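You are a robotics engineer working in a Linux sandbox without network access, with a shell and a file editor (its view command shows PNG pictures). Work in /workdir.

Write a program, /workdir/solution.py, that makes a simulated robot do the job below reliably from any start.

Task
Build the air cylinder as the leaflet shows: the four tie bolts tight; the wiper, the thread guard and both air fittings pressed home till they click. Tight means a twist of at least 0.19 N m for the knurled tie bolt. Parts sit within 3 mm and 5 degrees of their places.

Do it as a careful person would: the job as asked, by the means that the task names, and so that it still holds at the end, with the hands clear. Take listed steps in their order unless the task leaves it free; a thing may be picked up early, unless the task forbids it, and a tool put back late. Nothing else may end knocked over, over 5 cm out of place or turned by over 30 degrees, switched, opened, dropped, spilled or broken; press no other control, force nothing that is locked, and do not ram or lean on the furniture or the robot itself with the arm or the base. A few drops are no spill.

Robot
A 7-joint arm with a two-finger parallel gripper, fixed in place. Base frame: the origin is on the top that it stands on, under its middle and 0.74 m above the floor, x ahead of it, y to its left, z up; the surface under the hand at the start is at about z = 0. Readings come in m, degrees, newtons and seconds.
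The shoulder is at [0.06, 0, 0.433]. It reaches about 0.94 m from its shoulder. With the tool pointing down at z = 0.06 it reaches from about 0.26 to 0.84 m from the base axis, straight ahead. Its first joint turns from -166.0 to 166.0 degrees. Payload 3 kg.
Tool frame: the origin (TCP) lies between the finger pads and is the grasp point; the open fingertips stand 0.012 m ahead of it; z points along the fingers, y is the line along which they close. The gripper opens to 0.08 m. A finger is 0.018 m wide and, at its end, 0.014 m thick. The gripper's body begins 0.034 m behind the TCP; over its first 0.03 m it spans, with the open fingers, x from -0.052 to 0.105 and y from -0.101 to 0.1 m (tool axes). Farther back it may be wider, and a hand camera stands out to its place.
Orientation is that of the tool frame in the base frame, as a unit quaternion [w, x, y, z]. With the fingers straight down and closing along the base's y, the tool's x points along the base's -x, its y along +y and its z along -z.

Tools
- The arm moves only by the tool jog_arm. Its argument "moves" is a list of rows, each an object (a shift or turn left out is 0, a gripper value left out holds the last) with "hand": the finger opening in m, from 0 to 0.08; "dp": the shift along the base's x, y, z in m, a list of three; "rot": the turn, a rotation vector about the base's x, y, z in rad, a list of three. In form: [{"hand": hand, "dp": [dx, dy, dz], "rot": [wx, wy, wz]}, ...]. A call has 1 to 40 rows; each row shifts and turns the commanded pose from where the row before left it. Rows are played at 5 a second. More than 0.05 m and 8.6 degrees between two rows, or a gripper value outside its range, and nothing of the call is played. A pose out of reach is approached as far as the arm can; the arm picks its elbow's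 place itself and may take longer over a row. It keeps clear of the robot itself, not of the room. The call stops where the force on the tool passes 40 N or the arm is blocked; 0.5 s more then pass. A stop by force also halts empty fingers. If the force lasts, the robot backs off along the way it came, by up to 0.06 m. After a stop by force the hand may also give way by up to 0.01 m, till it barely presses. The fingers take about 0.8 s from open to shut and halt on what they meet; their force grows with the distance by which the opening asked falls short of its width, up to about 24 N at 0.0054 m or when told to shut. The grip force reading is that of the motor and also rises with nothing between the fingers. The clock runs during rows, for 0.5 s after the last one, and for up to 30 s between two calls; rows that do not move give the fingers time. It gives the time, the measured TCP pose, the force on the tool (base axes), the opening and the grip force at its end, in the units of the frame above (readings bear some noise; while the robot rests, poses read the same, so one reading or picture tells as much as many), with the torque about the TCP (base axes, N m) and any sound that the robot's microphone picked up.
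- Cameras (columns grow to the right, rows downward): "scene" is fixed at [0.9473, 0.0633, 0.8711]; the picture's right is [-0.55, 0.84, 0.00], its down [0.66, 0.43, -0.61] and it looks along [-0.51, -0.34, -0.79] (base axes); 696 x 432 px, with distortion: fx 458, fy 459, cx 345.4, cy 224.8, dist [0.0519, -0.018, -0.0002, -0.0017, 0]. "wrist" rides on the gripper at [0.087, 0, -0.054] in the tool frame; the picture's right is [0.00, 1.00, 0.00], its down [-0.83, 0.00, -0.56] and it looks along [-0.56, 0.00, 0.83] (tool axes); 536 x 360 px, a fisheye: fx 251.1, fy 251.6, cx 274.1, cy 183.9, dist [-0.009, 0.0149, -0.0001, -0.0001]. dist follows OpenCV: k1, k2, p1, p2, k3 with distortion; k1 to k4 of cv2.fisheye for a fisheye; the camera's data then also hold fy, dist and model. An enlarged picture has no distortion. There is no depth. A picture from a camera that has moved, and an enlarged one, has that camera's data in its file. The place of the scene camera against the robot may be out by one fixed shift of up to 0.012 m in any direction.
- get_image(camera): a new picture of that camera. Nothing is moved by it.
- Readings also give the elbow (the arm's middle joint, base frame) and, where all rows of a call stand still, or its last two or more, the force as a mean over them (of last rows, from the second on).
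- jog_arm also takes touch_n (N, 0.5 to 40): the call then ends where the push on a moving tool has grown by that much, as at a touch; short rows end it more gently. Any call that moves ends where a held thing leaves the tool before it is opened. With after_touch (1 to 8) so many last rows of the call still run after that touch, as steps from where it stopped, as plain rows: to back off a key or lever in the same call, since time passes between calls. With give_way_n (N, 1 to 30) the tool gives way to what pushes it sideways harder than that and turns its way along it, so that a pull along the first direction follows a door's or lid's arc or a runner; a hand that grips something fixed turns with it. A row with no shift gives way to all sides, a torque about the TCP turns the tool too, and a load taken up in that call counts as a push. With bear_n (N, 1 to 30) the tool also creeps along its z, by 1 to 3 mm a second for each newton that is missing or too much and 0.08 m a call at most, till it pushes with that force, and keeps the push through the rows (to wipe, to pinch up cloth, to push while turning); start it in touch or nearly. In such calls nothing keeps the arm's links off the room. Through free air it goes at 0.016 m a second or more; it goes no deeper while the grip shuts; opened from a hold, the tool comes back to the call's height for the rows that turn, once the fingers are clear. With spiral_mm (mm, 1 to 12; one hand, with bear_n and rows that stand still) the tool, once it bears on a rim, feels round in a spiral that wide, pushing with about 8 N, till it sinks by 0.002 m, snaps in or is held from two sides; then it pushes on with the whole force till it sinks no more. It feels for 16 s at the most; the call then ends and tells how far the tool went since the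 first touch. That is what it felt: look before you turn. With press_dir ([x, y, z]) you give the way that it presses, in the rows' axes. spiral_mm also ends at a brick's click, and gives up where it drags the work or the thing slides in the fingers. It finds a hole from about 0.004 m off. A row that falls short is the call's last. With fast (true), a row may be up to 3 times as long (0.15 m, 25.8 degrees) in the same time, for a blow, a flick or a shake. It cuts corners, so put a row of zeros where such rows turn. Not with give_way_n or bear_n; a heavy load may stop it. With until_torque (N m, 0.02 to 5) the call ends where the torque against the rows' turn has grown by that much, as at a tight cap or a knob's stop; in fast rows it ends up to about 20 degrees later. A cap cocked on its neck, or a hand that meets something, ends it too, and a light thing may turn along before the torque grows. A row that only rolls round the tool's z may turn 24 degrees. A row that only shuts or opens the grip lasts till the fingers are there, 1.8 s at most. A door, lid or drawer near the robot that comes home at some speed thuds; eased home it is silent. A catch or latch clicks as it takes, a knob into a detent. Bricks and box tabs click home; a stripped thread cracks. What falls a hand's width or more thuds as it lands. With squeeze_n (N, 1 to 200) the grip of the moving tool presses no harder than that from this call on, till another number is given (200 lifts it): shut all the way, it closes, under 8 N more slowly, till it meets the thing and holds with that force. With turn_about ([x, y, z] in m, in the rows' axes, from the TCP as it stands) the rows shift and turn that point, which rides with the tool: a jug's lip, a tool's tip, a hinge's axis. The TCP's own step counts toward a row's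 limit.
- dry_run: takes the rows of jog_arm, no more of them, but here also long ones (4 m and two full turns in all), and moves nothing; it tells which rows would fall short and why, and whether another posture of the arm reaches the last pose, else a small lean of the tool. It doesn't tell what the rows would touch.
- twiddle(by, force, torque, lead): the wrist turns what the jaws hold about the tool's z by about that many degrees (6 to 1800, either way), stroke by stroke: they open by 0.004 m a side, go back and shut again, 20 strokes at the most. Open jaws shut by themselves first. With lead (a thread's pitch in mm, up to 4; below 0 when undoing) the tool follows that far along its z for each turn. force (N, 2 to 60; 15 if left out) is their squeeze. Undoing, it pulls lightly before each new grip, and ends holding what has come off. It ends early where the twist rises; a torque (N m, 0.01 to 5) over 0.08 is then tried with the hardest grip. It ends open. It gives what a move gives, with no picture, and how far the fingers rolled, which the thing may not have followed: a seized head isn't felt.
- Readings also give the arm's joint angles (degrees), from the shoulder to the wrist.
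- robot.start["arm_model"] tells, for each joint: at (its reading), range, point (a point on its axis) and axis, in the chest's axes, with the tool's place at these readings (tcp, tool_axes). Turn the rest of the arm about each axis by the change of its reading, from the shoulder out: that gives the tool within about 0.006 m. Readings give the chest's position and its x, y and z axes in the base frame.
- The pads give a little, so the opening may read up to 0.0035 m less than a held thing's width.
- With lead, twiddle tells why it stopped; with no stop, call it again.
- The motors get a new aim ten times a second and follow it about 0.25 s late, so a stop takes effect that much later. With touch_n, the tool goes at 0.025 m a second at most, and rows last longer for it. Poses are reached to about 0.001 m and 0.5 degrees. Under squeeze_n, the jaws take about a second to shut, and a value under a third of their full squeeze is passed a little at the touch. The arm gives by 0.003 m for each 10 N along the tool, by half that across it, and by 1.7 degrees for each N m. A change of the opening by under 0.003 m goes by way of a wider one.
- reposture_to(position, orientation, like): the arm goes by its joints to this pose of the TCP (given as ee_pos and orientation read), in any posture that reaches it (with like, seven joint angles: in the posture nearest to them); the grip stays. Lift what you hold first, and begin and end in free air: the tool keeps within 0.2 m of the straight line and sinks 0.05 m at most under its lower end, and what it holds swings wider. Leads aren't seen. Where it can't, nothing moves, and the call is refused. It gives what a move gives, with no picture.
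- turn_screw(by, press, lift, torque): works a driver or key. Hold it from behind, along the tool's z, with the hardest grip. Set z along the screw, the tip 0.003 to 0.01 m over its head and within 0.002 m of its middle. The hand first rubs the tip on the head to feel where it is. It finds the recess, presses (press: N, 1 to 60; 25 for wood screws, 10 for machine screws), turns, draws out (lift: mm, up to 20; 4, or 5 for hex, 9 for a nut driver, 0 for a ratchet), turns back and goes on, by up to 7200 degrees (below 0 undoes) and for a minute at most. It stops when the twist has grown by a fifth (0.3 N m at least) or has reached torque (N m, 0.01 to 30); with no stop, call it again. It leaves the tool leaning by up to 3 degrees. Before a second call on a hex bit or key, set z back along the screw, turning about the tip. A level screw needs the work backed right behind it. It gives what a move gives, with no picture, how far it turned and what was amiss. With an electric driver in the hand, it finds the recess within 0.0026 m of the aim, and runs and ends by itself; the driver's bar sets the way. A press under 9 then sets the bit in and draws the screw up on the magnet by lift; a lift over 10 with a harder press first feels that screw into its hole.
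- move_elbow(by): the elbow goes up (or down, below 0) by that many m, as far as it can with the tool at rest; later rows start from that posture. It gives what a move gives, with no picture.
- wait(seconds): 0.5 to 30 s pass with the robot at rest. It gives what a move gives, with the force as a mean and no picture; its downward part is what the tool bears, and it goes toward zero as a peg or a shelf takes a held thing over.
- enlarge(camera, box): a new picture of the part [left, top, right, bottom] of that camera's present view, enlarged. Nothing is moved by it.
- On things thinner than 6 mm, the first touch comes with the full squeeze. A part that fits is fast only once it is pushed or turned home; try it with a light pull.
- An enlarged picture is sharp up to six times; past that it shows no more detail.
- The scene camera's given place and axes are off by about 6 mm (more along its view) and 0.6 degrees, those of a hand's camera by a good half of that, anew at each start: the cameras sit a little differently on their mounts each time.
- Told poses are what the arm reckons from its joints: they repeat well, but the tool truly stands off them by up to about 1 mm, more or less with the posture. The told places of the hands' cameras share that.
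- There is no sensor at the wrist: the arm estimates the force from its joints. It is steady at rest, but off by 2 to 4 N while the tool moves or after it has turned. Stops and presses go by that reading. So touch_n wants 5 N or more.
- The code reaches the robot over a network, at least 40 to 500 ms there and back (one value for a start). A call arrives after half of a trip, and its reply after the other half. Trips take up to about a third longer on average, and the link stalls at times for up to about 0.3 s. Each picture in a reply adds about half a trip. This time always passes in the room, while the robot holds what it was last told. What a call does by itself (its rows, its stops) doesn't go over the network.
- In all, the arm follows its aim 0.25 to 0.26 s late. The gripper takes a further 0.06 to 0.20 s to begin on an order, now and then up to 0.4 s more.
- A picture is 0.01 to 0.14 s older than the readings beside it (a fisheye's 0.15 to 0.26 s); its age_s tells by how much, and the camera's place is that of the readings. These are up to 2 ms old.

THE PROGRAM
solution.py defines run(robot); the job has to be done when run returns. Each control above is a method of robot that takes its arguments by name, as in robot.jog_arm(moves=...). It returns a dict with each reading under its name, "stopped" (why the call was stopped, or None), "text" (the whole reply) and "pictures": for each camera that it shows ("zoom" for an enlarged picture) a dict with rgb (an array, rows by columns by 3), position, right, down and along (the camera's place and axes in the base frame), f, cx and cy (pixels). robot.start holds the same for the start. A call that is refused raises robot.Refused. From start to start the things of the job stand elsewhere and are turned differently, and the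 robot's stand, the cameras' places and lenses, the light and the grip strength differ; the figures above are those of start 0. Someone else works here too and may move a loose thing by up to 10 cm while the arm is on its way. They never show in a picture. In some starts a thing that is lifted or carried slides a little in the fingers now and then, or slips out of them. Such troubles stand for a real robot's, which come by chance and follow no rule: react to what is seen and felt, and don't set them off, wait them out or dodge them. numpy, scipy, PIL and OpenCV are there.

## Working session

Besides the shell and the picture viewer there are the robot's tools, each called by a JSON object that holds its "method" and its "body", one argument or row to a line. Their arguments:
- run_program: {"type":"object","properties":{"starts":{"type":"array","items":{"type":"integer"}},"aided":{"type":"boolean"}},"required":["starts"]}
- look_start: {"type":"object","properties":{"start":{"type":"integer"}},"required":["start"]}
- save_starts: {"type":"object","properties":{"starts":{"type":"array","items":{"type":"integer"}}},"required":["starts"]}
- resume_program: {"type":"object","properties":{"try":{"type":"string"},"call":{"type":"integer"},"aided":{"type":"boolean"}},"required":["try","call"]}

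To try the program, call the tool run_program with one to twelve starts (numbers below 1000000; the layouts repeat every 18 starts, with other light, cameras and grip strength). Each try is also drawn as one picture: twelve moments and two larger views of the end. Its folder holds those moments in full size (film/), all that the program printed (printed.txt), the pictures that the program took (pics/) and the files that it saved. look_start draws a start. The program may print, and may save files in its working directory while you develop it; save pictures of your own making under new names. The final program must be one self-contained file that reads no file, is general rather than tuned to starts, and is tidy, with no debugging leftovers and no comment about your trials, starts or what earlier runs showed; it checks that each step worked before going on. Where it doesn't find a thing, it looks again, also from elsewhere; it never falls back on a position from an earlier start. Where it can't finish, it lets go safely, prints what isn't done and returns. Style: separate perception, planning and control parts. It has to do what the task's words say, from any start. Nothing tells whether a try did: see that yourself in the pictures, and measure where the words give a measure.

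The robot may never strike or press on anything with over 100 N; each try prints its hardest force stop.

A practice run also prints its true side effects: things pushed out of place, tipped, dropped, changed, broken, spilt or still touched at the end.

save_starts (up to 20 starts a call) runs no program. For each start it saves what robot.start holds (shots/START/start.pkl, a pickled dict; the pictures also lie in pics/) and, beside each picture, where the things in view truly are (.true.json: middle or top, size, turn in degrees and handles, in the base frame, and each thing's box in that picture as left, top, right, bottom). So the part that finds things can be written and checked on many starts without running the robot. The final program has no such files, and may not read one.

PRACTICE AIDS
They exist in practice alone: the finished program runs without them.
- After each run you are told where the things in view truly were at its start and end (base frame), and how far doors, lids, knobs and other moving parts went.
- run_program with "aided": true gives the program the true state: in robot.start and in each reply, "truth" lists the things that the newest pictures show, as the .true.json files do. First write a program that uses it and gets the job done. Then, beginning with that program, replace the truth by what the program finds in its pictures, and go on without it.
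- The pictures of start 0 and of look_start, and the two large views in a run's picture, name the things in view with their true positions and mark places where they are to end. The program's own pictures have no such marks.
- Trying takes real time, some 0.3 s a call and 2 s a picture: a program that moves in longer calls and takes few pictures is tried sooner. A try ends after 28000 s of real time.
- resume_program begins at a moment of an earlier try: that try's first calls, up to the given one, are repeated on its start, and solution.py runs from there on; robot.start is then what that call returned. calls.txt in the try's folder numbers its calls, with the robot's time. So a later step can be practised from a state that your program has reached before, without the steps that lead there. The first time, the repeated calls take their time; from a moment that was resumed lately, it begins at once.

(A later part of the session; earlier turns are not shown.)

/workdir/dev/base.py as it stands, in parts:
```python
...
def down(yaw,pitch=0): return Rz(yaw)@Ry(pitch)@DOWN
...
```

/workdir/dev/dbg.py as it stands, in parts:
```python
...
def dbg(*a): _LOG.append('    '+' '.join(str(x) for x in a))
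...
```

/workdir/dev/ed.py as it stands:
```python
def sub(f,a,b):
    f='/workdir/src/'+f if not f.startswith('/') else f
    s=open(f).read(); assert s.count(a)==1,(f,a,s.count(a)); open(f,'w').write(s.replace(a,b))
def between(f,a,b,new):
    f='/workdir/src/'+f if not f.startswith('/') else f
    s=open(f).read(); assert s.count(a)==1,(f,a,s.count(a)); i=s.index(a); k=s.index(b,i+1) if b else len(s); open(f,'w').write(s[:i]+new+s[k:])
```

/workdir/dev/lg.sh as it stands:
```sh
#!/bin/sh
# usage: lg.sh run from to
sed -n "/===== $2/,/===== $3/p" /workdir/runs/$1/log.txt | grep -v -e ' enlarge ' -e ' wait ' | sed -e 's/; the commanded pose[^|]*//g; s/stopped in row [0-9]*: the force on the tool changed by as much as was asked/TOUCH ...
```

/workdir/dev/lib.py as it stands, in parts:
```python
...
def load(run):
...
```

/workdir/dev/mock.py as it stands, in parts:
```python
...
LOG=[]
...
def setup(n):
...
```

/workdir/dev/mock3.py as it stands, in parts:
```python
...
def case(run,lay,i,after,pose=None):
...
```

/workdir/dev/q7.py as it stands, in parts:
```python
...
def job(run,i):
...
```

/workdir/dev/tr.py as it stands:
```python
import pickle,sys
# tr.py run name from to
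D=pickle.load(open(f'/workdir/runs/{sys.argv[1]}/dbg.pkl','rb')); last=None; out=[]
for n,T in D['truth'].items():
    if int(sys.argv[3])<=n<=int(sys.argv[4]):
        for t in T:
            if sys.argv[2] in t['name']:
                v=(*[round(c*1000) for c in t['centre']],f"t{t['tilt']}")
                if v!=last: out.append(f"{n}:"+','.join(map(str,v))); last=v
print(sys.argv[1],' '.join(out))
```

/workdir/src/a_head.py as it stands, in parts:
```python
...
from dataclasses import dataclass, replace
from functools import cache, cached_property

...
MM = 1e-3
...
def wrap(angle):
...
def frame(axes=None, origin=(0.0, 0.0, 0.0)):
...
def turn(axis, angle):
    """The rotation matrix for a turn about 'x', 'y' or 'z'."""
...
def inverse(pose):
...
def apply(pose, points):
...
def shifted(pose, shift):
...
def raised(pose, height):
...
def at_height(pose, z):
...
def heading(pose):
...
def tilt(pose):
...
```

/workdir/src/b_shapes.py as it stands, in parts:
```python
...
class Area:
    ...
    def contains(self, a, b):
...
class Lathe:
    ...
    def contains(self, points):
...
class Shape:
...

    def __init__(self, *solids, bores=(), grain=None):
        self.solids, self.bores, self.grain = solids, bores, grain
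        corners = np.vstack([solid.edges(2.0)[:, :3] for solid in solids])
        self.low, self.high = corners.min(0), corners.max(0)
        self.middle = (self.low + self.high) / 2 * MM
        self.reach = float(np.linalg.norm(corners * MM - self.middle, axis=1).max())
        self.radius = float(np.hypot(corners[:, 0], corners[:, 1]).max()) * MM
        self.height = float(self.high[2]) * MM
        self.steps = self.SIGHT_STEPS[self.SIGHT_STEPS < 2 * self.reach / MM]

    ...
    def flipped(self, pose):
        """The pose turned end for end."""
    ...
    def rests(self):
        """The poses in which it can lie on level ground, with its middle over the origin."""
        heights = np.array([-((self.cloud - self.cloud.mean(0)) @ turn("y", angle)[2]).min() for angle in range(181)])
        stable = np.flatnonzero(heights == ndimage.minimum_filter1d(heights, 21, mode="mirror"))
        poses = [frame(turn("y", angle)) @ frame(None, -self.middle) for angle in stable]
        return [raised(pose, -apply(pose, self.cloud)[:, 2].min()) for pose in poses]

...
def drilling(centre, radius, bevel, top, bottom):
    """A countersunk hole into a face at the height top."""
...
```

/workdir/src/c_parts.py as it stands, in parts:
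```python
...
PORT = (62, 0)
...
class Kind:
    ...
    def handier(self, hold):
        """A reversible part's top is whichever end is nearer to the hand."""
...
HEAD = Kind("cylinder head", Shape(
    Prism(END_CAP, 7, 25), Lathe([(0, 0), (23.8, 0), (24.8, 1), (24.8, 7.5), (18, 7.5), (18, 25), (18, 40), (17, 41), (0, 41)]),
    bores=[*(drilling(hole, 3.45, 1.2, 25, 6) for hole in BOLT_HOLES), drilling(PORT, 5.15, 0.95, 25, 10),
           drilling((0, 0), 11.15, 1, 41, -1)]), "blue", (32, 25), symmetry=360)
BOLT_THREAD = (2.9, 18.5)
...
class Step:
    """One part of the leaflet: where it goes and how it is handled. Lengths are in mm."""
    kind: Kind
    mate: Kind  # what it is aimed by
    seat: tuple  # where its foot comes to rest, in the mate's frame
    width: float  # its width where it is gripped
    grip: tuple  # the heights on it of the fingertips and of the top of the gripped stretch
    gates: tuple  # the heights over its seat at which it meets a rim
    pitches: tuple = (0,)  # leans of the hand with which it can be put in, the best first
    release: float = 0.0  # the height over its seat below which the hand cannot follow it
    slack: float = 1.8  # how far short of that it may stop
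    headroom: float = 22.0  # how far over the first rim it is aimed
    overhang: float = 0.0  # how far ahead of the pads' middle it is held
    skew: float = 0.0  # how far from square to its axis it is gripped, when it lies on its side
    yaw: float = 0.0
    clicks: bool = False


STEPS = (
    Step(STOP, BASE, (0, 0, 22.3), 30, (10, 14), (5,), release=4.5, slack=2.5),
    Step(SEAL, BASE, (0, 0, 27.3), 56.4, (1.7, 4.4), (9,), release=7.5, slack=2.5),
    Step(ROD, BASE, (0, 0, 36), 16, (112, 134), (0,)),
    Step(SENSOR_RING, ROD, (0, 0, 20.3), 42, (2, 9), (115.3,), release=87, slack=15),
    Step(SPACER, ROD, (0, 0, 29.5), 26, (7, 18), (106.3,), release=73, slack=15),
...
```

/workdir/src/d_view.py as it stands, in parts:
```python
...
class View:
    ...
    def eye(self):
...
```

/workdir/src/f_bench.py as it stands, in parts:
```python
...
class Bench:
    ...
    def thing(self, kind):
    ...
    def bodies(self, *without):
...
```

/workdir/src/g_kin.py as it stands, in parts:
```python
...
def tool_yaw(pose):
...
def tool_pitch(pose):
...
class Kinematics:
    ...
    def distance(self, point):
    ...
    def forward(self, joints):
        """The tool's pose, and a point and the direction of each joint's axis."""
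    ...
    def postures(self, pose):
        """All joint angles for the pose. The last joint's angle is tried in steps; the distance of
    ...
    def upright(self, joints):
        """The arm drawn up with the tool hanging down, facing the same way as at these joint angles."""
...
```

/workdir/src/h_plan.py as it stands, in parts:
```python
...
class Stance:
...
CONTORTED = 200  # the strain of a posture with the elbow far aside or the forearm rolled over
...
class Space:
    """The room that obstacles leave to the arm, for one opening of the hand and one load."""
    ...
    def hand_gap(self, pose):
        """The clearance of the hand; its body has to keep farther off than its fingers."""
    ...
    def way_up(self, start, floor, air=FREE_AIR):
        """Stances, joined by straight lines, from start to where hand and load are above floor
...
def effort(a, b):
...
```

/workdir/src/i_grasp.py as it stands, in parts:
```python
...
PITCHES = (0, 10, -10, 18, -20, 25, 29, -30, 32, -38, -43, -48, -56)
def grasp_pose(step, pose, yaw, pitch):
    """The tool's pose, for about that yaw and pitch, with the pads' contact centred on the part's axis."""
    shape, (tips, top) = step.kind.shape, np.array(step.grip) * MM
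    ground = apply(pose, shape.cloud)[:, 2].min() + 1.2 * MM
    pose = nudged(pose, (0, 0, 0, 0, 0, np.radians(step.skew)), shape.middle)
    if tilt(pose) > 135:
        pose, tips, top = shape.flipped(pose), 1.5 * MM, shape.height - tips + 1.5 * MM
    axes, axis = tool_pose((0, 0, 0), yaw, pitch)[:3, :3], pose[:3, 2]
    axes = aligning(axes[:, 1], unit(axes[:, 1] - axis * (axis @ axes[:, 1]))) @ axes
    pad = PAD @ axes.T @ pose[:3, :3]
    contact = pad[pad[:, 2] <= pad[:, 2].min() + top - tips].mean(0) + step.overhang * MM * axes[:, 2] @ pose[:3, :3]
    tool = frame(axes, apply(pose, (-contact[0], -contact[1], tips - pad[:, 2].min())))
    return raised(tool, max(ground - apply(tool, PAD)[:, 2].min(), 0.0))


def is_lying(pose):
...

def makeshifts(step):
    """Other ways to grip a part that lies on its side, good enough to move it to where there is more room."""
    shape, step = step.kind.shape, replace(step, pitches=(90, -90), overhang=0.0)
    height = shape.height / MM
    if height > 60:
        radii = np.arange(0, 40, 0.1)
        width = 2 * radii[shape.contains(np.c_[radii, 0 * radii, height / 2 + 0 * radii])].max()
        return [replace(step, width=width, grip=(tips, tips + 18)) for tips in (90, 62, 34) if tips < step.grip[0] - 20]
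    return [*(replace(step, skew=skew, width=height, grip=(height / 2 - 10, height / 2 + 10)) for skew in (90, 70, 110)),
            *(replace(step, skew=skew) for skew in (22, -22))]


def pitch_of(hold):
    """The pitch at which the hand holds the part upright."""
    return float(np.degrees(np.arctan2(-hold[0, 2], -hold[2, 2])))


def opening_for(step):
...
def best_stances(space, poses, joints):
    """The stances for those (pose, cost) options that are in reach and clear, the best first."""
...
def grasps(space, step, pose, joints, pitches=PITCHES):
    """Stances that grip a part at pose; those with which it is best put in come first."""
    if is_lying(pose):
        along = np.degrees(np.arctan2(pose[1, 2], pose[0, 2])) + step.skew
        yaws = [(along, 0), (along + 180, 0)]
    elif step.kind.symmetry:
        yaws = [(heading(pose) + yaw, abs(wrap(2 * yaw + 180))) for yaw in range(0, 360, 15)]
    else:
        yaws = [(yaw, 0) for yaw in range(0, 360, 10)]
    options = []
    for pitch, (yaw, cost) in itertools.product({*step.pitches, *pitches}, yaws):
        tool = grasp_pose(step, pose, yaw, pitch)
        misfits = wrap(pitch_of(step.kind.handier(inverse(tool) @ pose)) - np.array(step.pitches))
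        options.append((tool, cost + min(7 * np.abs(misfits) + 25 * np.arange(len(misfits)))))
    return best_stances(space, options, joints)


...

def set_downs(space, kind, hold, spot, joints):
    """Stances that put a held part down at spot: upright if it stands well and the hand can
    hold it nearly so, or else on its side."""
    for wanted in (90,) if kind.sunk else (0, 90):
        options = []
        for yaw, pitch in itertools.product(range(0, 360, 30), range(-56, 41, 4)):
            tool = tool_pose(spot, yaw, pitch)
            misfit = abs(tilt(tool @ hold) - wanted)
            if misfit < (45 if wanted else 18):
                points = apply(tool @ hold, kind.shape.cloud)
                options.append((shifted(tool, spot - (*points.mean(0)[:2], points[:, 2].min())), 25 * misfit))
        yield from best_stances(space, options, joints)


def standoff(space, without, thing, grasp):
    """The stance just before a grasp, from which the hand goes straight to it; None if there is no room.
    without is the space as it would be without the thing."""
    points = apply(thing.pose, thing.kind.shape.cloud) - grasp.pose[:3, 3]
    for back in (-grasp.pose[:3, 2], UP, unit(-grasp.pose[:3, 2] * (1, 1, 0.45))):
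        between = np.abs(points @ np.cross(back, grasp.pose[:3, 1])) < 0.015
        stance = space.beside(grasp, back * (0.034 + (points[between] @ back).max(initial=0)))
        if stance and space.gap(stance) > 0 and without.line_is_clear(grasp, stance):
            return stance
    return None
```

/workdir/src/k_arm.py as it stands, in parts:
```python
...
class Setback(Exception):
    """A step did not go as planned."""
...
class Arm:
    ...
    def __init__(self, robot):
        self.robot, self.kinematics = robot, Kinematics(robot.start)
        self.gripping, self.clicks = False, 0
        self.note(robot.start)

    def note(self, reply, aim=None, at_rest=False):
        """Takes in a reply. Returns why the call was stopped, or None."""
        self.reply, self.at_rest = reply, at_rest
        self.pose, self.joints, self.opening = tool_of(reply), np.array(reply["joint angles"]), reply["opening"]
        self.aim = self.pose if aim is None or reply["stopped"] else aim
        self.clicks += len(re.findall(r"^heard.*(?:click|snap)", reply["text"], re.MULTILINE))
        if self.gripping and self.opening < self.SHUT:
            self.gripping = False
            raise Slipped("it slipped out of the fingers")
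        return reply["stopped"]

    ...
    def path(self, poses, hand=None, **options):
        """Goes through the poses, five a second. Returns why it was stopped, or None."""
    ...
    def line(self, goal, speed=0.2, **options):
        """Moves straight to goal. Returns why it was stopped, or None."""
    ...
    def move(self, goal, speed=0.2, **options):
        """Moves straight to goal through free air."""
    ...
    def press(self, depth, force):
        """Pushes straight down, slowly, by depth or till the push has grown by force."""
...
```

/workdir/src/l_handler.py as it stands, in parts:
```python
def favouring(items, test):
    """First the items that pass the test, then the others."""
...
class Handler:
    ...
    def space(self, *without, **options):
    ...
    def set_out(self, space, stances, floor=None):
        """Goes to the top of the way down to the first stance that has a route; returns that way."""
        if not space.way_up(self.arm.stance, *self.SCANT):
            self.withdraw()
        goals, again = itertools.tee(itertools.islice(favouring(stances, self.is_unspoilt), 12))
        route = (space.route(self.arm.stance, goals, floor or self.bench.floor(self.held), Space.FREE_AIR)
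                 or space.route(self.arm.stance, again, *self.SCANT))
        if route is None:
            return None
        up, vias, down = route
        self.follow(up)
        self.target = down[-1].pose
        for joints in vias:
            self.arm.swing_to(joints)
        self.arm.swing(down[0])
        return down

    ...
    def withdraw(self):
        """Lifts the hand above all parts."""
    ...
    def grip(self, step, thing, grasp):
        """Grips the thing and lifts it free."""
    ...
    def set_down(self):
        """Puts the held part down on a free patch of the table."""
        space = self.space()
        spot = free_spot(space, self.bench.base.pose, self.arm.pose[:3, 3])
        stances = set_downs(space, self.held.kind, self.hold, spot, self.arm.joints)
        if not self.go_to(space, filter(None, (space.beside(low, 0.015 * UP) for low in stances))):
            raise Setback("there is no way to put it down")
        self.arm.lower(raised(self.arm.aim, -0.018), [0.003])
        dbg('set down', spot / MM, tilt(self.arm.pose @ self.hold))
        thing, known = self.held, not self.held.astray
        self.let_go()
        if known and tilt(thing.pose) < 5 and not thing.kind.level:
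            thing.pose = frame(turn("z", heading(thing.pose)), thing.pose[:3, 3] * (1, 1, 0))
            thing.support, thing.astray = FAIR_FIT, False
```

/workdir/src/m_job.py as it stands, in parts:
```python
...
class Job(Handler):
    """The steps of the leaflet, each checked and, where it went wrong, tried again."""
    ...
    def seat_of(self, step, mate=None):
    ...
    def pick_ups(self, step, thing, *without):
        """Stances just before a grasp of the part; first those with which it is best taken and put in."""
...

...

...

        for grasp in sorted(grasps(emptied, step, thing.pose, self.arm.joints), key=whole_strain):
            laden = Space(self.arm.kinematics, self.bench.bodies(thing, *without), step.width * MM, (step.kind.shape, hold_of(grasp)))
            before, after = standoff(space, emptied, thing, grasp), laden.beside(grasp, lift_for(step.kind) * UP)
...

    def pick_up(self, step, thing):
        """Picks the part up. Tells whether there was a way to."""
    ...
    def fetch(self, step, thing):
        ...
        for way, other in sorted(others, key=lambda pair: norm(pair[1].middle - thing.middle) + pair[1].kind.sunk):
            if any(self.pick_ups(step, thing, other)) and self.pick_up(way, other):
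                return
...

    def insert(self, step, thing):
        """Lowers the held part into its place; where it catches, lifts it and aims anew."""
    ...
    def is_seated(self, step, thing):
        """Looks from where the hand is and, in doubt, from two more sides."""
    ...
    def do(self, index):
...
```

```bash
cd /workdir && cat dev/sum2.py; python3 dev/sum2.py 020 13 14 15 16 | cut -c1-200
```

```text
import sys,re,pickle
# compact summary of steps with setbacks: sum2.py run [steps]
run=sys.argv[1]; want=set(map(int,sys.argv[2:])); txt=open(f'/workdir/runs/{run}/log.txt').read().replace('===== bush proper','')
for part in txt.split('=====')[1:]:
    L=part.split('\n'); i=int(L[0].split()[-1])
    if (want and i not in want) or (not want and 'SETBACK' not in part): continue
    out=[]; n=0; n0=None
    for l in L[1:]:
        if l[:1].isdigit(): n=int(l.split()[0]); n0=n0 or n; continue
        l=l.strip(); x=re.sub(r'[\[\]]',' ',l).split()
        if not l: continue
        if x[0]=='candidate': o=f'c{float(x[1]):.2f}'.replace('0.','.')
        elif x[0]=='pinpoint':
            f=eval(l[l.index(']')+1:]); b=max(f,key=lambda t:t[2]) if f else None; o=f'P{n}'+(f'({b[0]},{b[1]},{b[2]})' if b else '-')
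        elif x[0]=='close': o=f'look{n}:{float(x[2]):.2f}/p{float(x[-1]):.0f}'
        elif x[0]=='hold': o=f'hold{n}:{float(x[1]):.2f}/'+(f'{float(x[-1]):.0f}' if 'NO' not in l else 'NT')
        elif x[0]=='mate': continue
        elif x[0]=='down': o=f'd{float(x[-1]):.0f}'
        elif x[0]=='seated': o=f'seat{n}:{float(x[1]):.2f}/{float(x[5]):.1f}'
        elif x[0]=='SETBACK': o='<'+l[8:].replace('it was ','').replace('it is ','').replace('the ','')[:24]+'>'
        elif x[0]=='pressed': o='click' if x[-1]!='0' else 'press'
        elif x[0]=='set': o=f'setdown{n}/{float(x[-1]):.0f}'
        else: o=l[:30]
        if not out or out[-1]!=o: out.append(o)
    s=' '.join(out).replace('<it slipped out of finger>','slip'); print(f'{i} [{n-(n0 or n)}]',s[:600 if want else 330])Traceback (most recent call last):
  File "/workdir/dev/sum2.py", line 3, in <module>
    run=sys.argv[1]; want=set(map(int,sys.argv[2:])); txt=open(f'/workdir/runs/{run}/log.txt').read().replace('===== bush proper','')
                                                          ~~~~^^^^^^^^^^^^^^^^^^^^^^^^^^^^^^^^
FileNotFoundError: [Errno 2] No such file or directory: '/workdir/runs/020/log.txt'
```

```bash
cd /workdir && for s in 128 129 130 131 132 133 134 135 138 141; do echo "$s: $(python3 dev/sum2.py 020_start$s 15 16 | tr '\n' ' ' | cut -c1-220)"; done; grep -c CAUGHT runs/020_*/log.txt | sed 's/.*start//' | tr '\n' ' '; dev/lg.sh 020_start142 "stroke spacer" "bumper" 200 | grep "^13[3-7]"; dev/lg.sh 020_start132 "yellow air" "green air" 150 | tail -9; python3 dev/tr.py 020_start132 "yellow air" 470 510
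```

```text
128: 15 [21] look528:0.75/p-0 hold536:0.74/-0 d10 d1 click 16 [21] look550:0.80/p-57 hold559:0.80/-56 d1 click 
129: 15 [19] look442:0.77/p-0 hold450:0.71/-1 d1 click 16 [22] look463:0.68/p-57 hold472:0.78/-57 d1 click 
130: 15 [21] look614:0.77/p-0 hold622:0.76/-0 d9 d1 click 16 [21] look636:0.73/p-57 hold645:0.81/-57 d1 click 
131: 15 [21] look504:0.76/p-0 hold512:0.70/-0 d10 d1 click 16 [22] look526:0.72/p-57 hold535:0.81/-57 d1 click 
132: 15 [21] look470:0.75/p-0 hold478:0.72/-0 d10 d1 click 16 [21] look492:0.83/p-45 hold500:0.67/-46 d1 click 
133: 15 [19] look453:0.79/p-0 hold461:0.71/-0 d1 click 16 [24] look473:0.80/p-57 hold482:0.76/-57 d10 d1 click 
134: 15 [19] look462:0.76/p-0 hold470:0.77/-0 d0 click 16 [21] look482:0.73/p-57 hold491:0.80/-57 d1 click 
135: 15 [19] look449:0.71/p-0 hold457:0.70/-0 d1 click 16 [21] look469:0.68/p-57 hold478:0.79/-56 d1 click 
138: 15 [19] look599:0.72/p-0 hold607:0.66/-0 d1 click 16 [22] look620:0.66/p-57 hold629:0.77/-57 d1 click 
141: 15 [19] look498:0.78/p-0 hold506:0.71/-0 d0 click 16 [21] look518:0.74/p-57 hold527:0.82/-57 d1 click 
128/log.txt:0 129/log.txt:0 130/log.txt:5 131/log.txt:0 132/log.txt:0 133/log.txt:0 134/log.txt:0 135/log.txt:1 138/log.txt:13 141/log.txt:0 142/log.txt:0 143/log.txt:0 133 jog n=2 dp=[0.0,0.0,0.0] hand=0.0 -> p=[563.1,543.2,20.9] F=[-1.5,1.0,0.6] w=24.9
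134 jog n=2 dp=[0.0,0.0,8.0] -> p=[563.1,543.2,29.5] F=[-0.7,-0.8,-0.7] w=24.9
135 jog n=3 dp=[-32.3,13.5,13.3] -> p=[530.7,557.2,42.4] F=[-1.1,1.1,-0.4] w=0.0
136 jog n=6 dp=[0.0,0.0,176.1] -> p=[531.2,556.8,42.6] F=[-1.3,0.5,0.5] w=0.0 STOPPED<stopped in row 1: the held thing left the tool| stopped in row 1: the held thing left the tool
137 jog n=6 dp=[0.0,0.0,175.8] -> p=[530.3,556.9,218.6] F=[0.0,1.2,-1.4] w=0.0
    down [ 0.27 -0.    9.68]
482 jog touch_n=13 n=10 dp=[0.0,0.0,-8.0] -> p=[329.9,117.7,159.5] F=[0.3,1.4,0.1] w=15.9
483 jog touch_n=7 n=5 dp=[0.0,0.0,-5.7] -> p=[330.1,117.7,159.0] F=[-0.4,-0.3,2.7] w=15.9 STOPPED<TOUCH| TOUCH
    down [ 0.17 -0.1   1.48]
    down [ 0.17 -0.1   1.48]
484 jog touch_n=12 n=14 dp=[0.0,0.0,-12.0] -> p=[329.9,117.9,158.2] F=[0.1,-0.8,-0.3] w=15.9 STOPPED<TOUCH| heard: snap | TOUCH
    pressed 12 [-0.03  0.1   0.68] 1
485 jog n=2 dp=[0.0,0.0,0.0] hand=22.9 -> p=[330.0,117.9,158.2] F=[0.3,-0.1,0.0] w=23.0 | heard: pop
    ===== green air fitting 16
020_start132 
```

```bash
cd /workdir && cat runs/*/log.txt | grep -o "heard: [^|]*" | sort | uniq -c; grep -B4 -A1 "heard: [^|]*pop" runs/*/log.txt | sed 's/STOPPED<[^>]*>//; s/| stopped in.*//; s/runs.//; s/.log.txt//' | cut -c1-200 | tail -70
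```

```text
      4 heard: pop
      2 heard: snap
     74 heard: snap 
     41 heard: thud
     11 heard: thud 
      2 heard: thud, thud
019_start108-    down [-0.22 -1.39  5.98]
019_start108-428 jog_arm touch_n=13 n=10 dp=[0.0, 0.0, -8.0] -> t=1443.2 p=[429.6, -330.8, 170.2] F=[0.3, -3.3, -0.1] w=42.0 g=25.3  
019_start108-    down [-0.22 -1.39  5.98]
019_start108-    CAUGHT
019_start108:429 jog_arm n=7 dp=[0.0, 0.0, 44.7] -> t=1445.2 p=[430.0, -329.0, 215.1] F=[1.2, 0.3, -0.7] w=42.0 g=25.1 | heard: pop
019_start108-430 enlarge box=[218, 213, 340, 335]
--
019_start121-    close look 0.5941620748345429 [-0.87  1.2   0.16] 0.800190355603914 pitch -56.99997369093947
019_start121-525 jog_arm n=2 dp=[3.6, -2.5, -3.6] -> t=2002.5 p=[195.4, 349.9, 74.5] F=[0.8, 2.0, -1.5] w=31.6 g=0.0
019_start121-526 jog_arm touch_n=8 n=2 dp=[18.0, -14.9, -15.2] -> t=2004.6 p=[213.1, 335.1, 59.4] F=[-1.2, -2.2, 1.4] w=31.6 g=0.0
019_start121-527 jog_arm n=2 dp=[0.0, 0.0, 0.0] hand=0.0 -> t=2006.3 p=[212.8, 334.7, 59.5] F=[-3.0, -5.1, -0.1] w=15.8 g=30.4
019_start121:528 jog_arm n=3 dp=[0.0, 0.0, 19.0] -> t=2007.6 p=[213.3, 334.9, 78.7] F=[-2.3, -2.2, -0.3] w=15.8 g=29.5 | heard: pop
019_start121-529 jog_arm n=2 dp=[-14.2, 14.0, 12.8] -> t=2009.5 p=[198.3, 348.8, 91.3] F=[-2.7, -0.4, -0.8] w=15.8 g=29.8
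--
019_start122-    DROP B
019_start122-602 jog_arm n=5 dp=[2.1, 84.0, 0.0] hand=0.0 -> t=1079.3 p=[349.1, 70.0, 98.5] F=[0.0, -19.5, 4.1] w=0.0 g=33.1
019_start122-603 jog_arm n=2 dp=[0.0, 0.0, 0.0] hand=0.0 -> t=1080.3 p=[349.1, 70.0, 98.5] F=[0.0, -19.3, 4.3] w=0.0 g=33.5
019_start122-    SETBACK it slipped out of the fingers
019_start122:604 jog_arm n=3 dp=[0.0, 0.0, 67.4] -> t=1081.7 p=[349.4, 76.9, 165.5] F=[-1.1, -0.2, -0.5] w=0.0 g=33.1 | heard: pop
019_start122-605 reposture_to  -> t=1085.2 p=[352.2, 98.7, 283.9] F=[-1.7, -4.7, -4.8] w=0.0 g=33.6 q=[17, -28, 2, 171, 1, 36, 108]
--
020_start132-    down [ 0.17 -0.1   1.48]
020_start132-    down [ 0.17 -0.1   1.48]
020_start132-484 jog_arm touch_n=12 n=14 dp=[0.0, 0.0, -12.0] -> t=1561.4 p=[329.9, 117.9, 158.2] F=[0.1, -0.8, -0.3] w=15.9 g=42.4  | heard: snap 
020_start132-    pressed 12 [-0.03  0.1   0.68] 1
020_start132:485 jog_arm n=2 dp=[0.0, 0.0, 0.0] hand=22.9 -> t=1562.6 p=[330.0, 117.9, 158.2] F=[0.3, -0.1, 0.0] w=23.0 g=0.0 | heard: pop
020_start132-    ===== green air fitting 16
```

```bash
cd /workdir && python3 - <<'E'
import pickle
for r in ('020_start132','020_start131'):
    D=pickle.load(open(f'runs/{r}/dbg.pkl','rb')); T=D['truth']; n=max(T); l=T[n]
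    print(type(l), l.keys() if isinstance(l,dict) else '')
    for t in (l['things'] if isinstance(l,dict) else l):
        if 'fitting' in t['name'] or 'wiper' in t['name']: print(t)
E
```

```text
<class 'list'> 
{'name': 'rod wiper', 'centre': [0.33, 0.18, 0.158], 'size': [0.044, 0.044, 0.018], 'yaw': 167.0, 'tilt': 0, 'foot_top_z': [0.149, 0.167]}
{'name': 'green air fitting', 'centre': [0.268, 0.18, 0.041], 'size': [0.017, 0.017, 0.032], 'yaw': 47.0, 'tilt': 0, 'foot_top_z': [0.025, 0.057]}
<class 'list'> 
{'name': 'rod wiper', 'centre': [0.432, -0.035, 0.158], 'size': [0.044, 0.044, 0.018], 'yaw': -99.0, 'tilt': 0, 'foot_top_z': [0.149, 0.167]}
{'name': 'green air fitting', 'centre': [0.388, 0.008, 0.041], 'size': [0.017, 0.017, 0.032], 'yaw': -91.0, 'tilt': 0, 'foot_top_z': [0.025, 0.057]}
```

```bash
cd /workdir && cat > /tmp/e.py <<'E'
import sys; sys.path.insert(0,'/workdir/dev')
from ed import *
# --- rests of the head
sub('b_shapes.py','''    def __init__(self, *solids, bores=(), grain=None):
        self.solids, self.bores, self.grain = solids, bores, grain
''','''    def __init__(self, *solids, bores=(), grain=None, sides=None):
        """sides are the turns that lay it on each of its flat sides, if it is not round."""
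        self.solids, self.bores, self.grain, self.sides = solids, bores, grain, sides
''')
sub('b_shapes.py','''        poses = [frame(turn("y", angle)) @ frame(None, -self.middle) for angle in stable]
''','''        poses = [frame(turn(*side)) @ frame(None, -self.middle) for side in self.sides or [("y", angle) for angle in stable]]
''')
sub('c_parts.py','''           drilling((0, 0), 11.15, 1, 41, -1)]), "blue", (32, 25), symmetry=360)''','''           drilling((0, 0), 11.15, 1, 41, -1)],
    sides=[("y", 0), ("y", -90), ("y", 180), ("x", 90), ("x", -90)]), "blue", (32, 25), symmetry=360)''')
sub('c_parts.py','''    yaw: float = 0.0
''','''    centre: tuple = (0, 0)  # how far from its axis it is gripped
    yaw: float = 0.0
''')
# --- grips
sub('i_grasp.py','''    tool = frame(axes, apply(pose, (-contact[0], -contact[1], tips - pad[:, 2].min())))''',
'''    tool = frame(axes, apply(pose, (*(np.array(step.centre) * MM - contact[:2]), tips - pad[:, 2].min())))''')
between('i_grasp.py','def makeshifts(','def pitch_of(','''def grips_for(step, pose):
    """The ways to grip a part at pose: the proper one, and then makeshifts that are good enough
    to turn it over or to move it to where there is more room."""
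    shape, makeshift = step.kind.shape, partial(replace, step, pitches=(90, -90), overhang=0.0)
    height = shape.height / MM
    if step.kind is HEAD:
        return [step] * (tilt(pose) < 150) + [makeshift(width=32, grip=(9, 25), centre=PORT)] * bool(abs(pose[2, 1]) < 0.2)
    if not is_lying(pose):
        return [step]
    if height > 60:
        radii = np.arange(0, 40, 0.1)
        width = 2 * radii[shape.contains(np.c_[radii, 0 * radii, height / 2 + 0 * radii])].max()
        return [step, *(makeshift(width=width, grip=(tips, tips + 18)) for tips in (90, 62, 34) if tips < step.grip[0] - 20)]
    return [step, *(makeshift(skew=skew, width=height, grip=(height / 2 - 10, height / 2 + 10)) for skew in (90, 70, 110)),
            *(makeshift(skew=skew) for skew in (22, -22))]


''')
sub('a_head.py','cache, cached_property','cache, cached_property, partial')
sub('i_grasp.py','''        yaws = [(heading(pose) + yaw, abs(wrap(2 * yaw + 180))) for yaw in range(0, 360, 15)]''',
'''        yaws = [(heading(pose) + yaw, abs(wrap(2 * yaw + 180))) for yaw in range(0, 360, 180 if any(step.centre) else 15)]''')
sub('i_grasp.py','''        options.append((tool, cost + min(7 * np.abs(misfits) + 25 * np.arange(len(misfits)))))
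''','''        reaches_over = tool[:3, 2] @ pose[:3, :2] @ step.centre > 5
        if not reaches_over:
            options.append((tool, cost + min(7 * np.abs(misfits) + 25 * np.arange(len(misfits)))))
''')
between('i_grasp.py','def set_downs(','def standoff(','''def set_downs(space, step, hold, spot, joints):
    """Stances that put a held part down at spot: upright if it stands well and the hand can
    hold it nearly so, or else on its side, pointing so that it is then easily gripped."""
    def best_for(wanted, yaw):
        options = []
        for tool in (tool_pose(spot, yaw, pitch) for pitch in range(-92, 81, 4)):
            misfit = abs(tilt(tool @ hold) - wanted)
            if misfit < (45 if wanted else 18):
                points = apply(tool @ hold, step.kind.shape.cloud)
                options.append((shifted(tool, spot - (*points.mean(0)[:2], points[:, 2].min())), 25 * misfit))
        return best_stances(space, options, joints)[:1]

    for wanted in (90,) if step.kind.sunk else (0, 90):
        stances = [stance for yaw in range(0, 360, 30) for stance in best_for(wanted, yaw)]
        for stance in stances if wanted else ():
            stance.strain += min((grasp.strain for grasp in grasps(space, step, stance.pose @ hold, joints)), default=5 * CONTORTED)
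        yield from sorted(stances, key=lambda stance: stance.strain + effort(joints, stance.joints) / 2)


''')
# --- arm
sub('k_arm.py','''        self.clicks += len(re.findall(r"^heard.*(?:click|snap)", reply["text"], re.MULTILINE))
''','''        for sounds in re.findall(r"^heard.*", reply["text"], re.MULTILINE):
            self.clicks += sounds.count("click") + sounds.count("snap") - sounds.count("pop")
''')
sub('k_arm.py','''        self.gripping, self.clicks = False, 0
''','''        self.gripping = False
        self.clicks = 0  # how many catches were heard to take, less those that were heard to give way
''')
# --- handler
between('l_handler.py','''        if not space.way_up(self.arm.stance, *self.SCANT):''','''        if route is None:''','''        goals = list(itertools.islice(favouring(stances, self.is_unspoilt), 12))
        route = self.route_to(space, goals, floor)
        if goals and not route and not self.route_to(space, [space.drawn_up(self.arm.joints)], floor):
            self.back_off()
            route = self.route_to(space, goals, floor)
''')
E
echo skip
```

```text
skip
```

```bash
cd /workdir && python3 - <<'E'
s=open('/tmp/e.py').read()
s=s[:s.index("# --- handler")]+r"""
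between('l_handler.py','''        if not space.way_up(self.arm.stance, *self.SCANT):''','''        goals, again =''','''        drawn_up = space.kinematics.upright(self.arm.joints)
        if not space.route(self.arm.stance, [Stance(space.kinematics.forward(drawn_up)[0], drawn_up)], *self.SCANT):
            self.withdraw()
            self.arm.line(raised(self.arm.aim, 0.06), touch_n=10)
''')
sub('l_handler.py','''        self.held, self.hold = None, None
''','''        self.held, self.hold, self.grip_used = None, None, None
''')
sub('l_handler.py','''apply(hold, (0, 0, np.mean(step.grip) * MM))[1]
        self.held, self.hold = thing, thing.kind.handier(hold)
''','''apply(hold, np.r_[step.centre, np.mean(step.grip)] * MM)[1]
        self.held, self.hold, self.grip_used = thing, thing.kind.handier(hold), step
''')
sub('l_handler.py','''        thing.pose, thing.support = best.pose, best.support
''','''        reverse = thing.kind.reversible and tilt(best.pose) > 135
        thing.pose, thing.support = thing.kind.shape.flipped(best.pose) if reverse else best.pose, best.support
''')
sub('l_handler.py','''set_downs(space, self.held.kind, self.hold''','''set_downs(space, STEPS[self.bench.parts.index(self.held)], self.hold''')
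sub('m_job.py','[step, *makeshifts(step) * is_lying(thing.pose)]','grips_for(step, thing.pose)')
sub('m_job.py','''        if self.held is not thing:
            self.set_down()
            raise Setback("another part had to be put out of the way")''','''        if self.grip_used is not step:
            self.set_down()
            raise Setback("it, or a part in its way, first had to be moved")''')
sub('m_job.py','''            if arm.clicks > clicks:
                break
''','''            if arm.clicks > clicks:
                arm.press(0.003, 10)
                dbg('home', (arm.pose - goal)[:3, 3] / MM)
                break
''')
sub('m_job.py','''            if self.arm.clicks == clicks:
                raise Setback("it has not clicked")''','''            if self.arm.clicks <= clicks:
                raise Setback("it has not clicked" if self.is_seated(step, thing) else "it does not sit in its place")''')
sub('m_job.py','''        off_the_stop = frame(turn("z", -10 * (arm.joints[6] > 0)))
        arm.move(at_height(arm.aim, self.CLEAR_HEIGHT + 0.013) @ off_the_stop)
''','''        arm.unwind()
        arm.move(at_height(arm.aim, self.CLEAR_HEIGHT + 0.015))
''')
sub('k_arm.py','''    def screw(self''','''    def unwind(self):
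        \"\"\"Rolls the hand away from its stops, since near them the elbow strays aside.\"\"\"
        wound = self.joints[6] - self.kinematics.limits[6].mean()
        if abs(wound) > 100:
            self.move(self.aim @ frame(turn("z", -0.8 * wound)))

    def screw(self''')
sub('h_plan.py','(postures[:, 3] > self.fold))','(postures[:, 3] + swivel / 12 > self.fold))')
"""
open('/tmp/e.py','w').write(s)
E
python3 /tmp/e.py && dev/mk.sh && grep -n "unwind" -A5 src/k_arm.py | head; cat >> dev/mock3.py <<'E'
E
sed -i 's/rest=min(sh.rests,key=lambda r:abs(tilt(r)-tilt(t.pose)))/rest=max(sh.rests,key=lambda r:r[2,:3]@t.pose[2,:3] if t.kind.symmetry else -abs(tilt(r)-tilt(t.pose)))/; s/heading(t.pose) if t.kind.symmetry else np/heading(t.pose@inverse(rest)) if t.kind.symmetry else np/' dev/mock.py
cat > /tmp/t.py <<'E'
import sys; sys.path.insert(0,'/workdir/dev')
from mock3 import *
for yaw in map(int,sys.argv[2:]):
    case('020_start142',16,7,0,frame(turn('z',yaw),(.434,.243,0))@HEAD.shape.rests[int(sys.argv[1])])
E
export OMP_NUM_THREADS=1; python3 /tmp/t.py 2 -98 30 > /tmp/a.txt 2>&1 & python3 /tmp/t.py 2 120 200; wait; cat /tmp/a.txt
```

```text
built
117:    def unwind(self):
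118-        """Rolls the hand away from its stops, since near them the elbow strays aside."""
119-        wound = self.joints[6] - self.kinematics.limits[6].mean()
120-        if abs(wound) > 100:
121-            self.move(self.aim @ frame(turn("z", -0.8 * wound)))
122-
020_start142 7 [425.     258.5885  41.    ] 180
cylinder head: it, or a part in its way, first had to be moved
cylinder head: it, or a part in its way, first had to be moved
cylinder head: it, or a part in its way, first had to be moved
cylinder head: it, or a part in its way, first had to be moved
cylinder head: it, or a part in its way, first had to be moved
 FAIL it, or a part in its way, first had to be moved
  [('close look', -56), ('set down', 0), ('close look', 0), ('set down', 0), ('close look', 0), ('set down', 0), ('close look', 0), ('set down', 0), ('close look', 0), ('set down', 0)] 71
020_start142 7 [417.0855 236.8436  41.    ] 180
cylinder head: it, or a part in its way, first had to be moved
cylinder head: it, or a part in its way, first had to be moved
cylinder head: it, or a part in its way, first had to be moved
cylinder head: it, or a part in its way, first had to be moved
cylinder head: it, or a part in its way, first had to be moved
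 FAIL it, or a part in its way, first had to be moved
  [('close look', -56), ('set down', 0), ('close look', 0), ('set down', 0), ('close look', 0), ('set down', 0), ('close look', 0), ('set down', 0), ('close look', 0), ('set down', 0)] 67
020_start142 7 [431.4949 225.1752  41.    ] 180
cylinder head: it, or a part in its way, first had to be moved
cylinder head: it, or a part in its way, first had to be moved
cylinder head: it, or a part in its way, first had to be moved
cylinder head: it, or a part in its way, first had to be moved
cylinder head: it, or a part in its way, first had to be moved
 FAIL it, or a part in its way, first had to be moved
  [('close look', -56), ('set down', 0), ('close look', 0), ('set down', 0), ('close look', 0), ('set down', 0), ('close look', 0), ('set down', 0), ('close look', 0), ('set down', 0)] 60
020_start142 7 [449.5885 252.      41.    ] 180
cylinder head: it, or a part in its way, first had to be moved
cylinder head: it, or a part in its way, first had to be moved
cylinder head: it, or a part in its way, first had to be moved
cylinder head: it, or a part in its way, first had to be moved
cylinder head: it, or a part in its way, first had to be moved
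 FAIL it, or a part in its way, first had to be moved
  [('close look', -56), ('set down', 0), ('close look', 0), ('set down', 0), ('close look', 0), ('set down', 0), ('close look', 0), ('set down', 0), ('close look', 0), ('set down', 0)] 58
```

```bash
cd /workdir && cat > /tmp/e.py <<'E'
import sys; sys.path.insert(0,'/workdir/dev')
from ed import *
sub('i_grasp.py','shape.flipped(pose), 1.5 * MM, shape.height - tips + 1.5 * MM','shape.flipped(pose), shape.height - top + 1.5 * MM, shape.height - tips + 1.5 * MM')
sub('m_job.py','''        for grasp in sorted(grasps(emptied, step, thing.pose, self.arm.joints), key=whole_strain):
''','''        clear = [grasp for grasp in grasps(emptied, step, thing.pose, self.arm.joints) if space.hand_gap(grasp.pose) > 0]
        for grasp in sorted(clear, key=whole_strain):
''')
sub('m_job.py','''        if any(self.pick_up(way, thing) for way in grips_for(step, thing.pose)):
            return
''','''        grips = grips_for(step, thing.pose)
        if any(self.pick_up(grip, thing) for grip in grips):
            return
''')
sub('m_job.py','''            if any(self.pick_ups(step, thing, other)) and self.pick_up(way, other):''','''            if any(any(self.pick_ups(grip, thing, other)) for grip in grips[:2]) and self.pick_up(way, other):''')
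E
python3 /tmp/e.py; cat > /tmp/t2.py <<'E'
import sys; sys.path.insert(0,'/workdir/dev')
from q7 import *
j=job('020_start142',7); th=j.bench.parts[7]; th.pose=frame(turn('z',-98),(.434,.243,0))@HEAD.shape.rests[2]
g,=grips_for(STEPS[7],th.pose); print(g.centre)
sp=Space(j.arm.kinematics,j.bench.bodies(th),opening_for(g)); full=Space(j.arm.kinematics,j.bench.bodies(),opening_for(g))
for s in grasps(sp,g,th.pose,j.arm.joints): print(round(tool_yaw(s.pose)),round(tool_pitch(s.pose)),round(s.strain),apply(inverse(th.pose),s.pose[:3,3])/MM,full.hand_gap(s.pose)/MM)
print(len(list(j.pick_ups(g,th))))
for st in STEPS[:9]+STEPS[12:]:
    own=Space(j.arm.kinematics,[(st.kind.shape,raised(np.eye(4),1))],opening_for(st))
    print(st.kind.name,[(p,round(x,1)) for p in sorted({*PITCHES,*st.pitches}) if (x:=own.hand_gap(grasp_pose(st,raised(np.eye(4),1),90,p))/MM)<2])
E
python3 /tmp/t2.py
```

```text
(62, 0)
0
yellow end stop []
barrel seal []
piston rod []
sensor ring []
stroke spacer []
bumper ring []
cylinder barrel []
cylinder head []
tie bolt []
bronze rod bush []
rod wiper []
red thread guard []
yellow air fitting []
green air fitting []
```

```bash
cd /workdir && cat > /tmp/t3.py <<'E'
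import sys; sys.path.insert(0,'/workdir/dev')
from q7 import *
j=job('020_start142',7); th=j.bench.parts[7]; th.pose=frame(turn('z',-98),(.434,.243,0))@HEAD.shape.rests[2]
g,=grips_for(STEPS[7],th.pose); print(th.pose)
sp=Space(j.arm.kinematics,j.bench.bodies(th),opening_for(g))
for yaw in (0,180):
  for p in (0,-30,-56,29):
    t=grasp_pose(g,th.pose,heading(th.pose)+yaw,p); print(yaw,p,t[:3,3]/MM,t[:3,2]@th.pose[:3,:2]@g.centre,sp.hand_gap(t)/MM,bool(sp.stance(t)))
E
python3 /tmp/t3.py; grep -n "def grasp_pose" -A14 src/i_grasp.py
```

```text
[[ 0.14  0.99 -0.    0.43]
 [ 0.99 -0.14 -0.    0.23]
 [-0.    0.   -1.    0.04]
 [ 0.    0.    0.    1.  ]]
0 0 [440.12 286.57  29.5 ] 7.59281015471359e-15 -5.550757951120502 True
0 -30 [440.34 288.09  32.39] -30.99999999999999 -9.944319703744302 True
0 -56 [440.49 289.17  31.67] -51.40032949841258 -15.325787520728978 True
0 29 [439.91 285.08  32.36] 30.058196455272906 -7.483742899013862 True
180 0 [440.12 286.57  29.5 ] 7.59281015471359e-15 -5.550757951120447 True
180 -30 [439.91 285.05  32.39] 31.0 -7.708964946800842 True
180 -56 [439.76 283.97  31.67] 51.400329498412596 -32.19396558769618 False
180 29 [440.33 288.06  32.36] -30.058196455272892 -9.772906549447661 True
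5:def grasp_pose(step, pose, yaw, pitch):
6-    """The tool's pose, for about that yaw and pitch, with the pads' contact centred on the part's axis."""
7-    shape, (tips, top) = step.kind.shape, np.array(step.grip) * MM
8-    ground = apply(pose, shape.cloud)[:, 2].min() + 1.2 * MM
9-    pose = nudged(pose, (0, 0, 0, 0, 0, np.radians(step.skew)), shape.middle)
10-    if tilt(pose) > 135:
11-        pose, tips, top = shape.flipped(pose), shape.height - top + 1.5 * MM, shape.height - tips + 1.5 * MM
12-    axes, axis = tool_pose((0, 0, 0), yaw, pitch)[:3, :3], pose[:3, 2]
13-    axes = aligning(axes[:, 1], unit(axes[:, 1] - axis * (axis @ axes[:, 1]))) @ axes
14-    pad = PAD @ axes.T @ pose[:3, :3]
15-    contact = pad[pad[:, 2] <= pad[:, 2].min() + top - tips].mean(0) + step.overhang * MM * axes[:, 2] @ pose[:3, :3]
16-    tool = frame(axes, apply(pose, (*(np.array(step.centre) * MM - contact[:2]), tips - pad[:, 2].min())))
17-    return raised(tool, max(ground - apply(tool, PAD)[:, 2].min(), 0.0))
18-
19-
```

```bash
cd /workdir && cat > /tmp/e.py <<'E'
import sys; sys.path.insert(0,'/workdir/dev')
from ed import *
sub('i_grasp.py','''        return [step] * (tilt(pose) < 150) + [makeshift(width=32, grip=(9, 25), centre=PORT)] * bool(abs(pose[2, 1]) < 0.2)
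''','''        by_lug = [makeshift(width=32, grip=(9, 25), centre=PORT)] if abs(pose[2, 1]) < 0.2 else []
        by_spigot = makeshift(width=49.6, grip=(1.5, 7), pitches=(180,))
        return [step, *by_lug] if tilt(pose) < 150 else [*by_lug, by_spigot]
''')
between('i_grasp.py','def set_downs(','def standoff(','''def set_downs(space, step, hold, spot, joints):
    """Stances that put a held part down at spot: upright if it stands well and the hand can hold it
    nearly so; or else on its side, pointing so that it is then easily gripped; or else upside down."""
    shape = step.kind.shape

    def misfit_of(pose, wanted):
        if not shape.sides:
            return abs(tilt(pose) - wanted)
        return min(tilt(pose @ inverse(rest)) for rest in shape.rests if round(tilt(rest)) == wanted)

    def best_for(yaw, wanted, leeway):
        options = []
        for tool in (tool_pose(spot, yaw, pitch) for pitch in range(-92, 81, 4)):
            if (misfit := misfit_of(tool @ hold, wanted)) < leeway:
                points = apply(tool @ hold, shape.cloud)
                options.append((shifted(tool, spot - (*points.mean(0)[:2], points[:, 2].min())), 25 * misfit))
        return best_stances(space, options, joints)[:1]

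    for wanted, leeway in [(90, 45)] if step.kind.sunk else [(0, 18), (90, 18), (180, 18)]:
        stances = [stance for yaw in range(0, 360, 30) for stance in best_for(yaw, wanted, leeway)]
        for stance in stances if wanted == 90 else ():
            stance.strain += min((grasp.strain for grasp in grasps(space, step, stance.pose @ hold, joints)), default=5 * CONTORTED)
        yield from sorted(stances, key=lambda stance: stance.strain + effort(joints, stance.joints) / 2)


''')
sub('l_handler.py',"dbg('set down', spot / MM, tilt","dbg('set down', spot / MM, 'pitch', tool_pitch(self.arm.pose), tilt")
E
python3 /tmp/e.py; export OMP_NUM_THREADS=1; python3 /tmp/t.py 2 -98 30 > /tmp/a.txt 2>&1 & python3 /tmp/t.py 2 120 200; wait; cat /tmp/a.txt
```

```text
020_start142 7 [425.     258.5885  41.    ] 180
cylinder head: it, or a part in its way, first had to be moved
 ok
  [('close look', 0), ('set down', 104), ('close look', -56)] 11
020_start142 7 [417.0855 236.8436  41.    ] 180
cylinder head: it, or a part in its way, first had to be moved
 ok
  [('close look', 0), ('set down', 100), ('close look', -38)] 4
020_start142 7 [431.4949 225.1752  41.    ] 180
cylinder head: it, or a part in its way, first had to be moved
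cylinder head: it, or a part in its way, first had to be moved
 ok
  [('close look', 0), ('set down', 180), ('close look', -56), ('set down', 88), ('close look', -38)] 10
020_start142 7 [449.5885 252.      41.    ] 180
cylinder head: it, or a part in its way, first had to be moved
cylinder head: it, or a part in its way, first had to be moved
 ok
  [('close look', 0), ('set down', 180), ('close look', 0), ('set down', 92), ('close look', -38)] 10
```

```bash
cd /workdir && sed -i 's/\[(0, 18), (90, 18), (180, 18)\]/[(0, 18), (90, 8), (180, 18)]/' src/i_grasp.py && cat > dev/mock4.py <<'E'
# random astray poses in the mock: seed count steps...
import sys; sys.path.insert(0,'/workdir/dev')
from mock import *
import io,contextlib
Job.tighten=lambda j:None
def one(seed,i):
    rng=np.random.default_rng(seed); lay=int(rng.integers(18)); r,j=setup(lay)
    for st,t in list(zip(STEPS,j.bench.parts))[:i]: t.pose=j.seat_of(st); t.loose=False
    th=j.bench.parts[i]; sh=th.kind.shape; p0=th.middle*(1,1,0); b=j.bench.base.pose[:3,3]
    pts=Space(j.arm.kinematics,j.bench.bodies(th),.08).points; pts=pts[pts[:,2]<.11]; tree=spatial.cKDTree(pts[:,:2])
    while 1:
        rest=sh.rests[rng.integers(1,len(sh.rests))]; p=p0+(b-p0)*rng.uniform()**3+rng.normal(0,.06,3)*(1,1,0)
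        pose=frame(turn('z',rng.uniform(0,360)),p)@rest
        if tree.query(apply(pose,sh.cloud)[:,:2])[0].min()>.004 and not (th.kind.reversible and tilt(rest)>135) and j.arm.kinematics.distance(p)<.78: break
    th.pose,th.astray,th.support=pose,True,.8; r.step=STEPS[i]; LOG.clear(); t0=time.time(); o=io.StringIO()
    with contextlib.redirect_stdout(o):
        try: j.do(i); res='ok'
        except Setback as e: res=f'FAIL {e}'
    print(seed,i,th.kind.name,'lay',lay,(p[:2]/MM).round(),round(tilt(pose)),res,' '.join(f'{a[0][0]}{round(a[-1])}' for a in LOG if a[0] in('close look','set down')),[l[:40] for l in o.getvalue().splitlines() if l[:3].isupper()][:2],round(time.time()-t0),flush=True)
if __name__=='__main__':
    a=list(map(int,sys.argv[1:]))
    for i in a[2:]:
        for s in range(a[0],a[0]+a[1]): one(s,i)
E
export OMP_NUM_THREADS=1; timeout 550 python3 dev/mock4.py 0 12 2 7 > /tmp/a.txt 2>&1 & timeout 550 python3 dev/mock4.py 0 12 6 8; wait; cat /tmp/a.txt
```

```text
0 6 cylinder barrel lay 15 [162. 431.] 90 ok c18 [] 8
1 6 cylinder barrel lay 8 [375. 645.] 90 ok c29 [] 8
2 6 cylinder barrel lay 15 [126. 418.] 90 ok c10 [] 4
3 6 cylinder barrel lay 14 [315. 637.] 90 ok c18 [] 8
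4 6 cylinder barrel lay 13 [446. 405.] 90 ok c10 s4 c-56 [] 13
5 6 cylinder barrel lay 12 [723. 183.] 90 ok c18 [] 8
6 6 cylinder barrel lay 8 [373. 651.] 90 ok c29 [] 8
7 6 cylinder barrel lay 17 [732.  76.] 90 ok c18 [] 4
8 6 cylinder barrel lay 12 [731. 140.] 90 ok c18 [] 8
9 6 cylinder barrel lay 7 [361. 613.] 90 ok c29 [] 8
10 6 cylinder barrel lay 13 [412. 408.] 90 ok c0 [] 4
11 6 cylinder barrel lay 2 [418. 236.] 90 ok c0 [] 4
0 8 tie bolt lay 15 [355. 125.] 180 FAIL it is out of the hand's reach  [] 102
1 8 tie bolt lay 8 [369. 215.] 180 FAIL it is out of the hand's reach  [] 144
2 8 tie bolt lay 15 [539. 157.] 180 FAIL it is out of the hand's reach  [] 60
3 8 tie bolt lay 14 [374.  84.] 180 FAIL it is out of the hand's reach  [] 141
0 2 piston rod lay 15 [416. 628.] 98 ok c-20 [] 2
1 2 piston rod lay 8 [472. 503.] 98 FAIL it is out of the hand's reach  [] 13
2 2 piston rod lay 15 [359. 578.] 98 ok c-20 [] 4
3 2 piston rod lay 14 [390. 425.] 98 ok c-38 [] 4
4 2 piston rod lay 13 [361. 610.] 98 ok c-38 [] 3
5 2 piston rod lay 12 [603. 370.] 98 ok c-20 [] 4
6 2 piston rod lay 8 [414. 656.] 98 ok c-52 s0 c-10 [] 12
7 2 piston rod lay 17 [279. 140.] 98 ok c-10 [] 2
8 2 piston rod lay 12 [700. 378.] 98 ok c-10 [] 2
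9 2 piston rod lay 7 [282. 620.] 98 ok c-43 [] 2
10 2 piston rod lay 13 [303. 624.] 98 ok c-10 [] 3
11 2 piston rod lay 2 [370. 518.] 98 ok c-43 [] 4
0 7 cylinder head lay 15 [185. 275.] 90 FAIL it is out of the hand's reach  [] 11
1 7 cylinder head lay 8 [229. 135.] 180 ok c-43 s89 c-56 [] 6
2 7 cylinder head lay 15 [110. 303.] 90 ok c0 s90 c-56 s2 c0 [] 17
3 7 cylinder head lay 14 [179. 308.] 90 ok c-30 s16 c0 [] 8
4 7 cylinder head lay 13 [-29. 369.] 90 ok c-56 [] 1
5 7 cylinder head lay 12 [466. -92.] 90 ok c-20 [] 1
6 7 cylinder head lay 8 [215. 136.] 90 FAIL it is out of the hand's reach  [] 3
7 7 cylinder head lay 17 [ 435. -196.] 90 ok c-30 [] 1
8 7 cylinder head lay 12 [564. -10.] 90 ok c-38 [] 1
9 7 cylinder head lay 7 [318.  67.] 90 ok c-30 [] 1
10 7 cylinder head lay 13 [ 22. 370.] 90 ok c-30 [] 1
11 7 cylinder head lay 2 [316.  73.] 90 ok c-10 s92 c-43 [] 7
```

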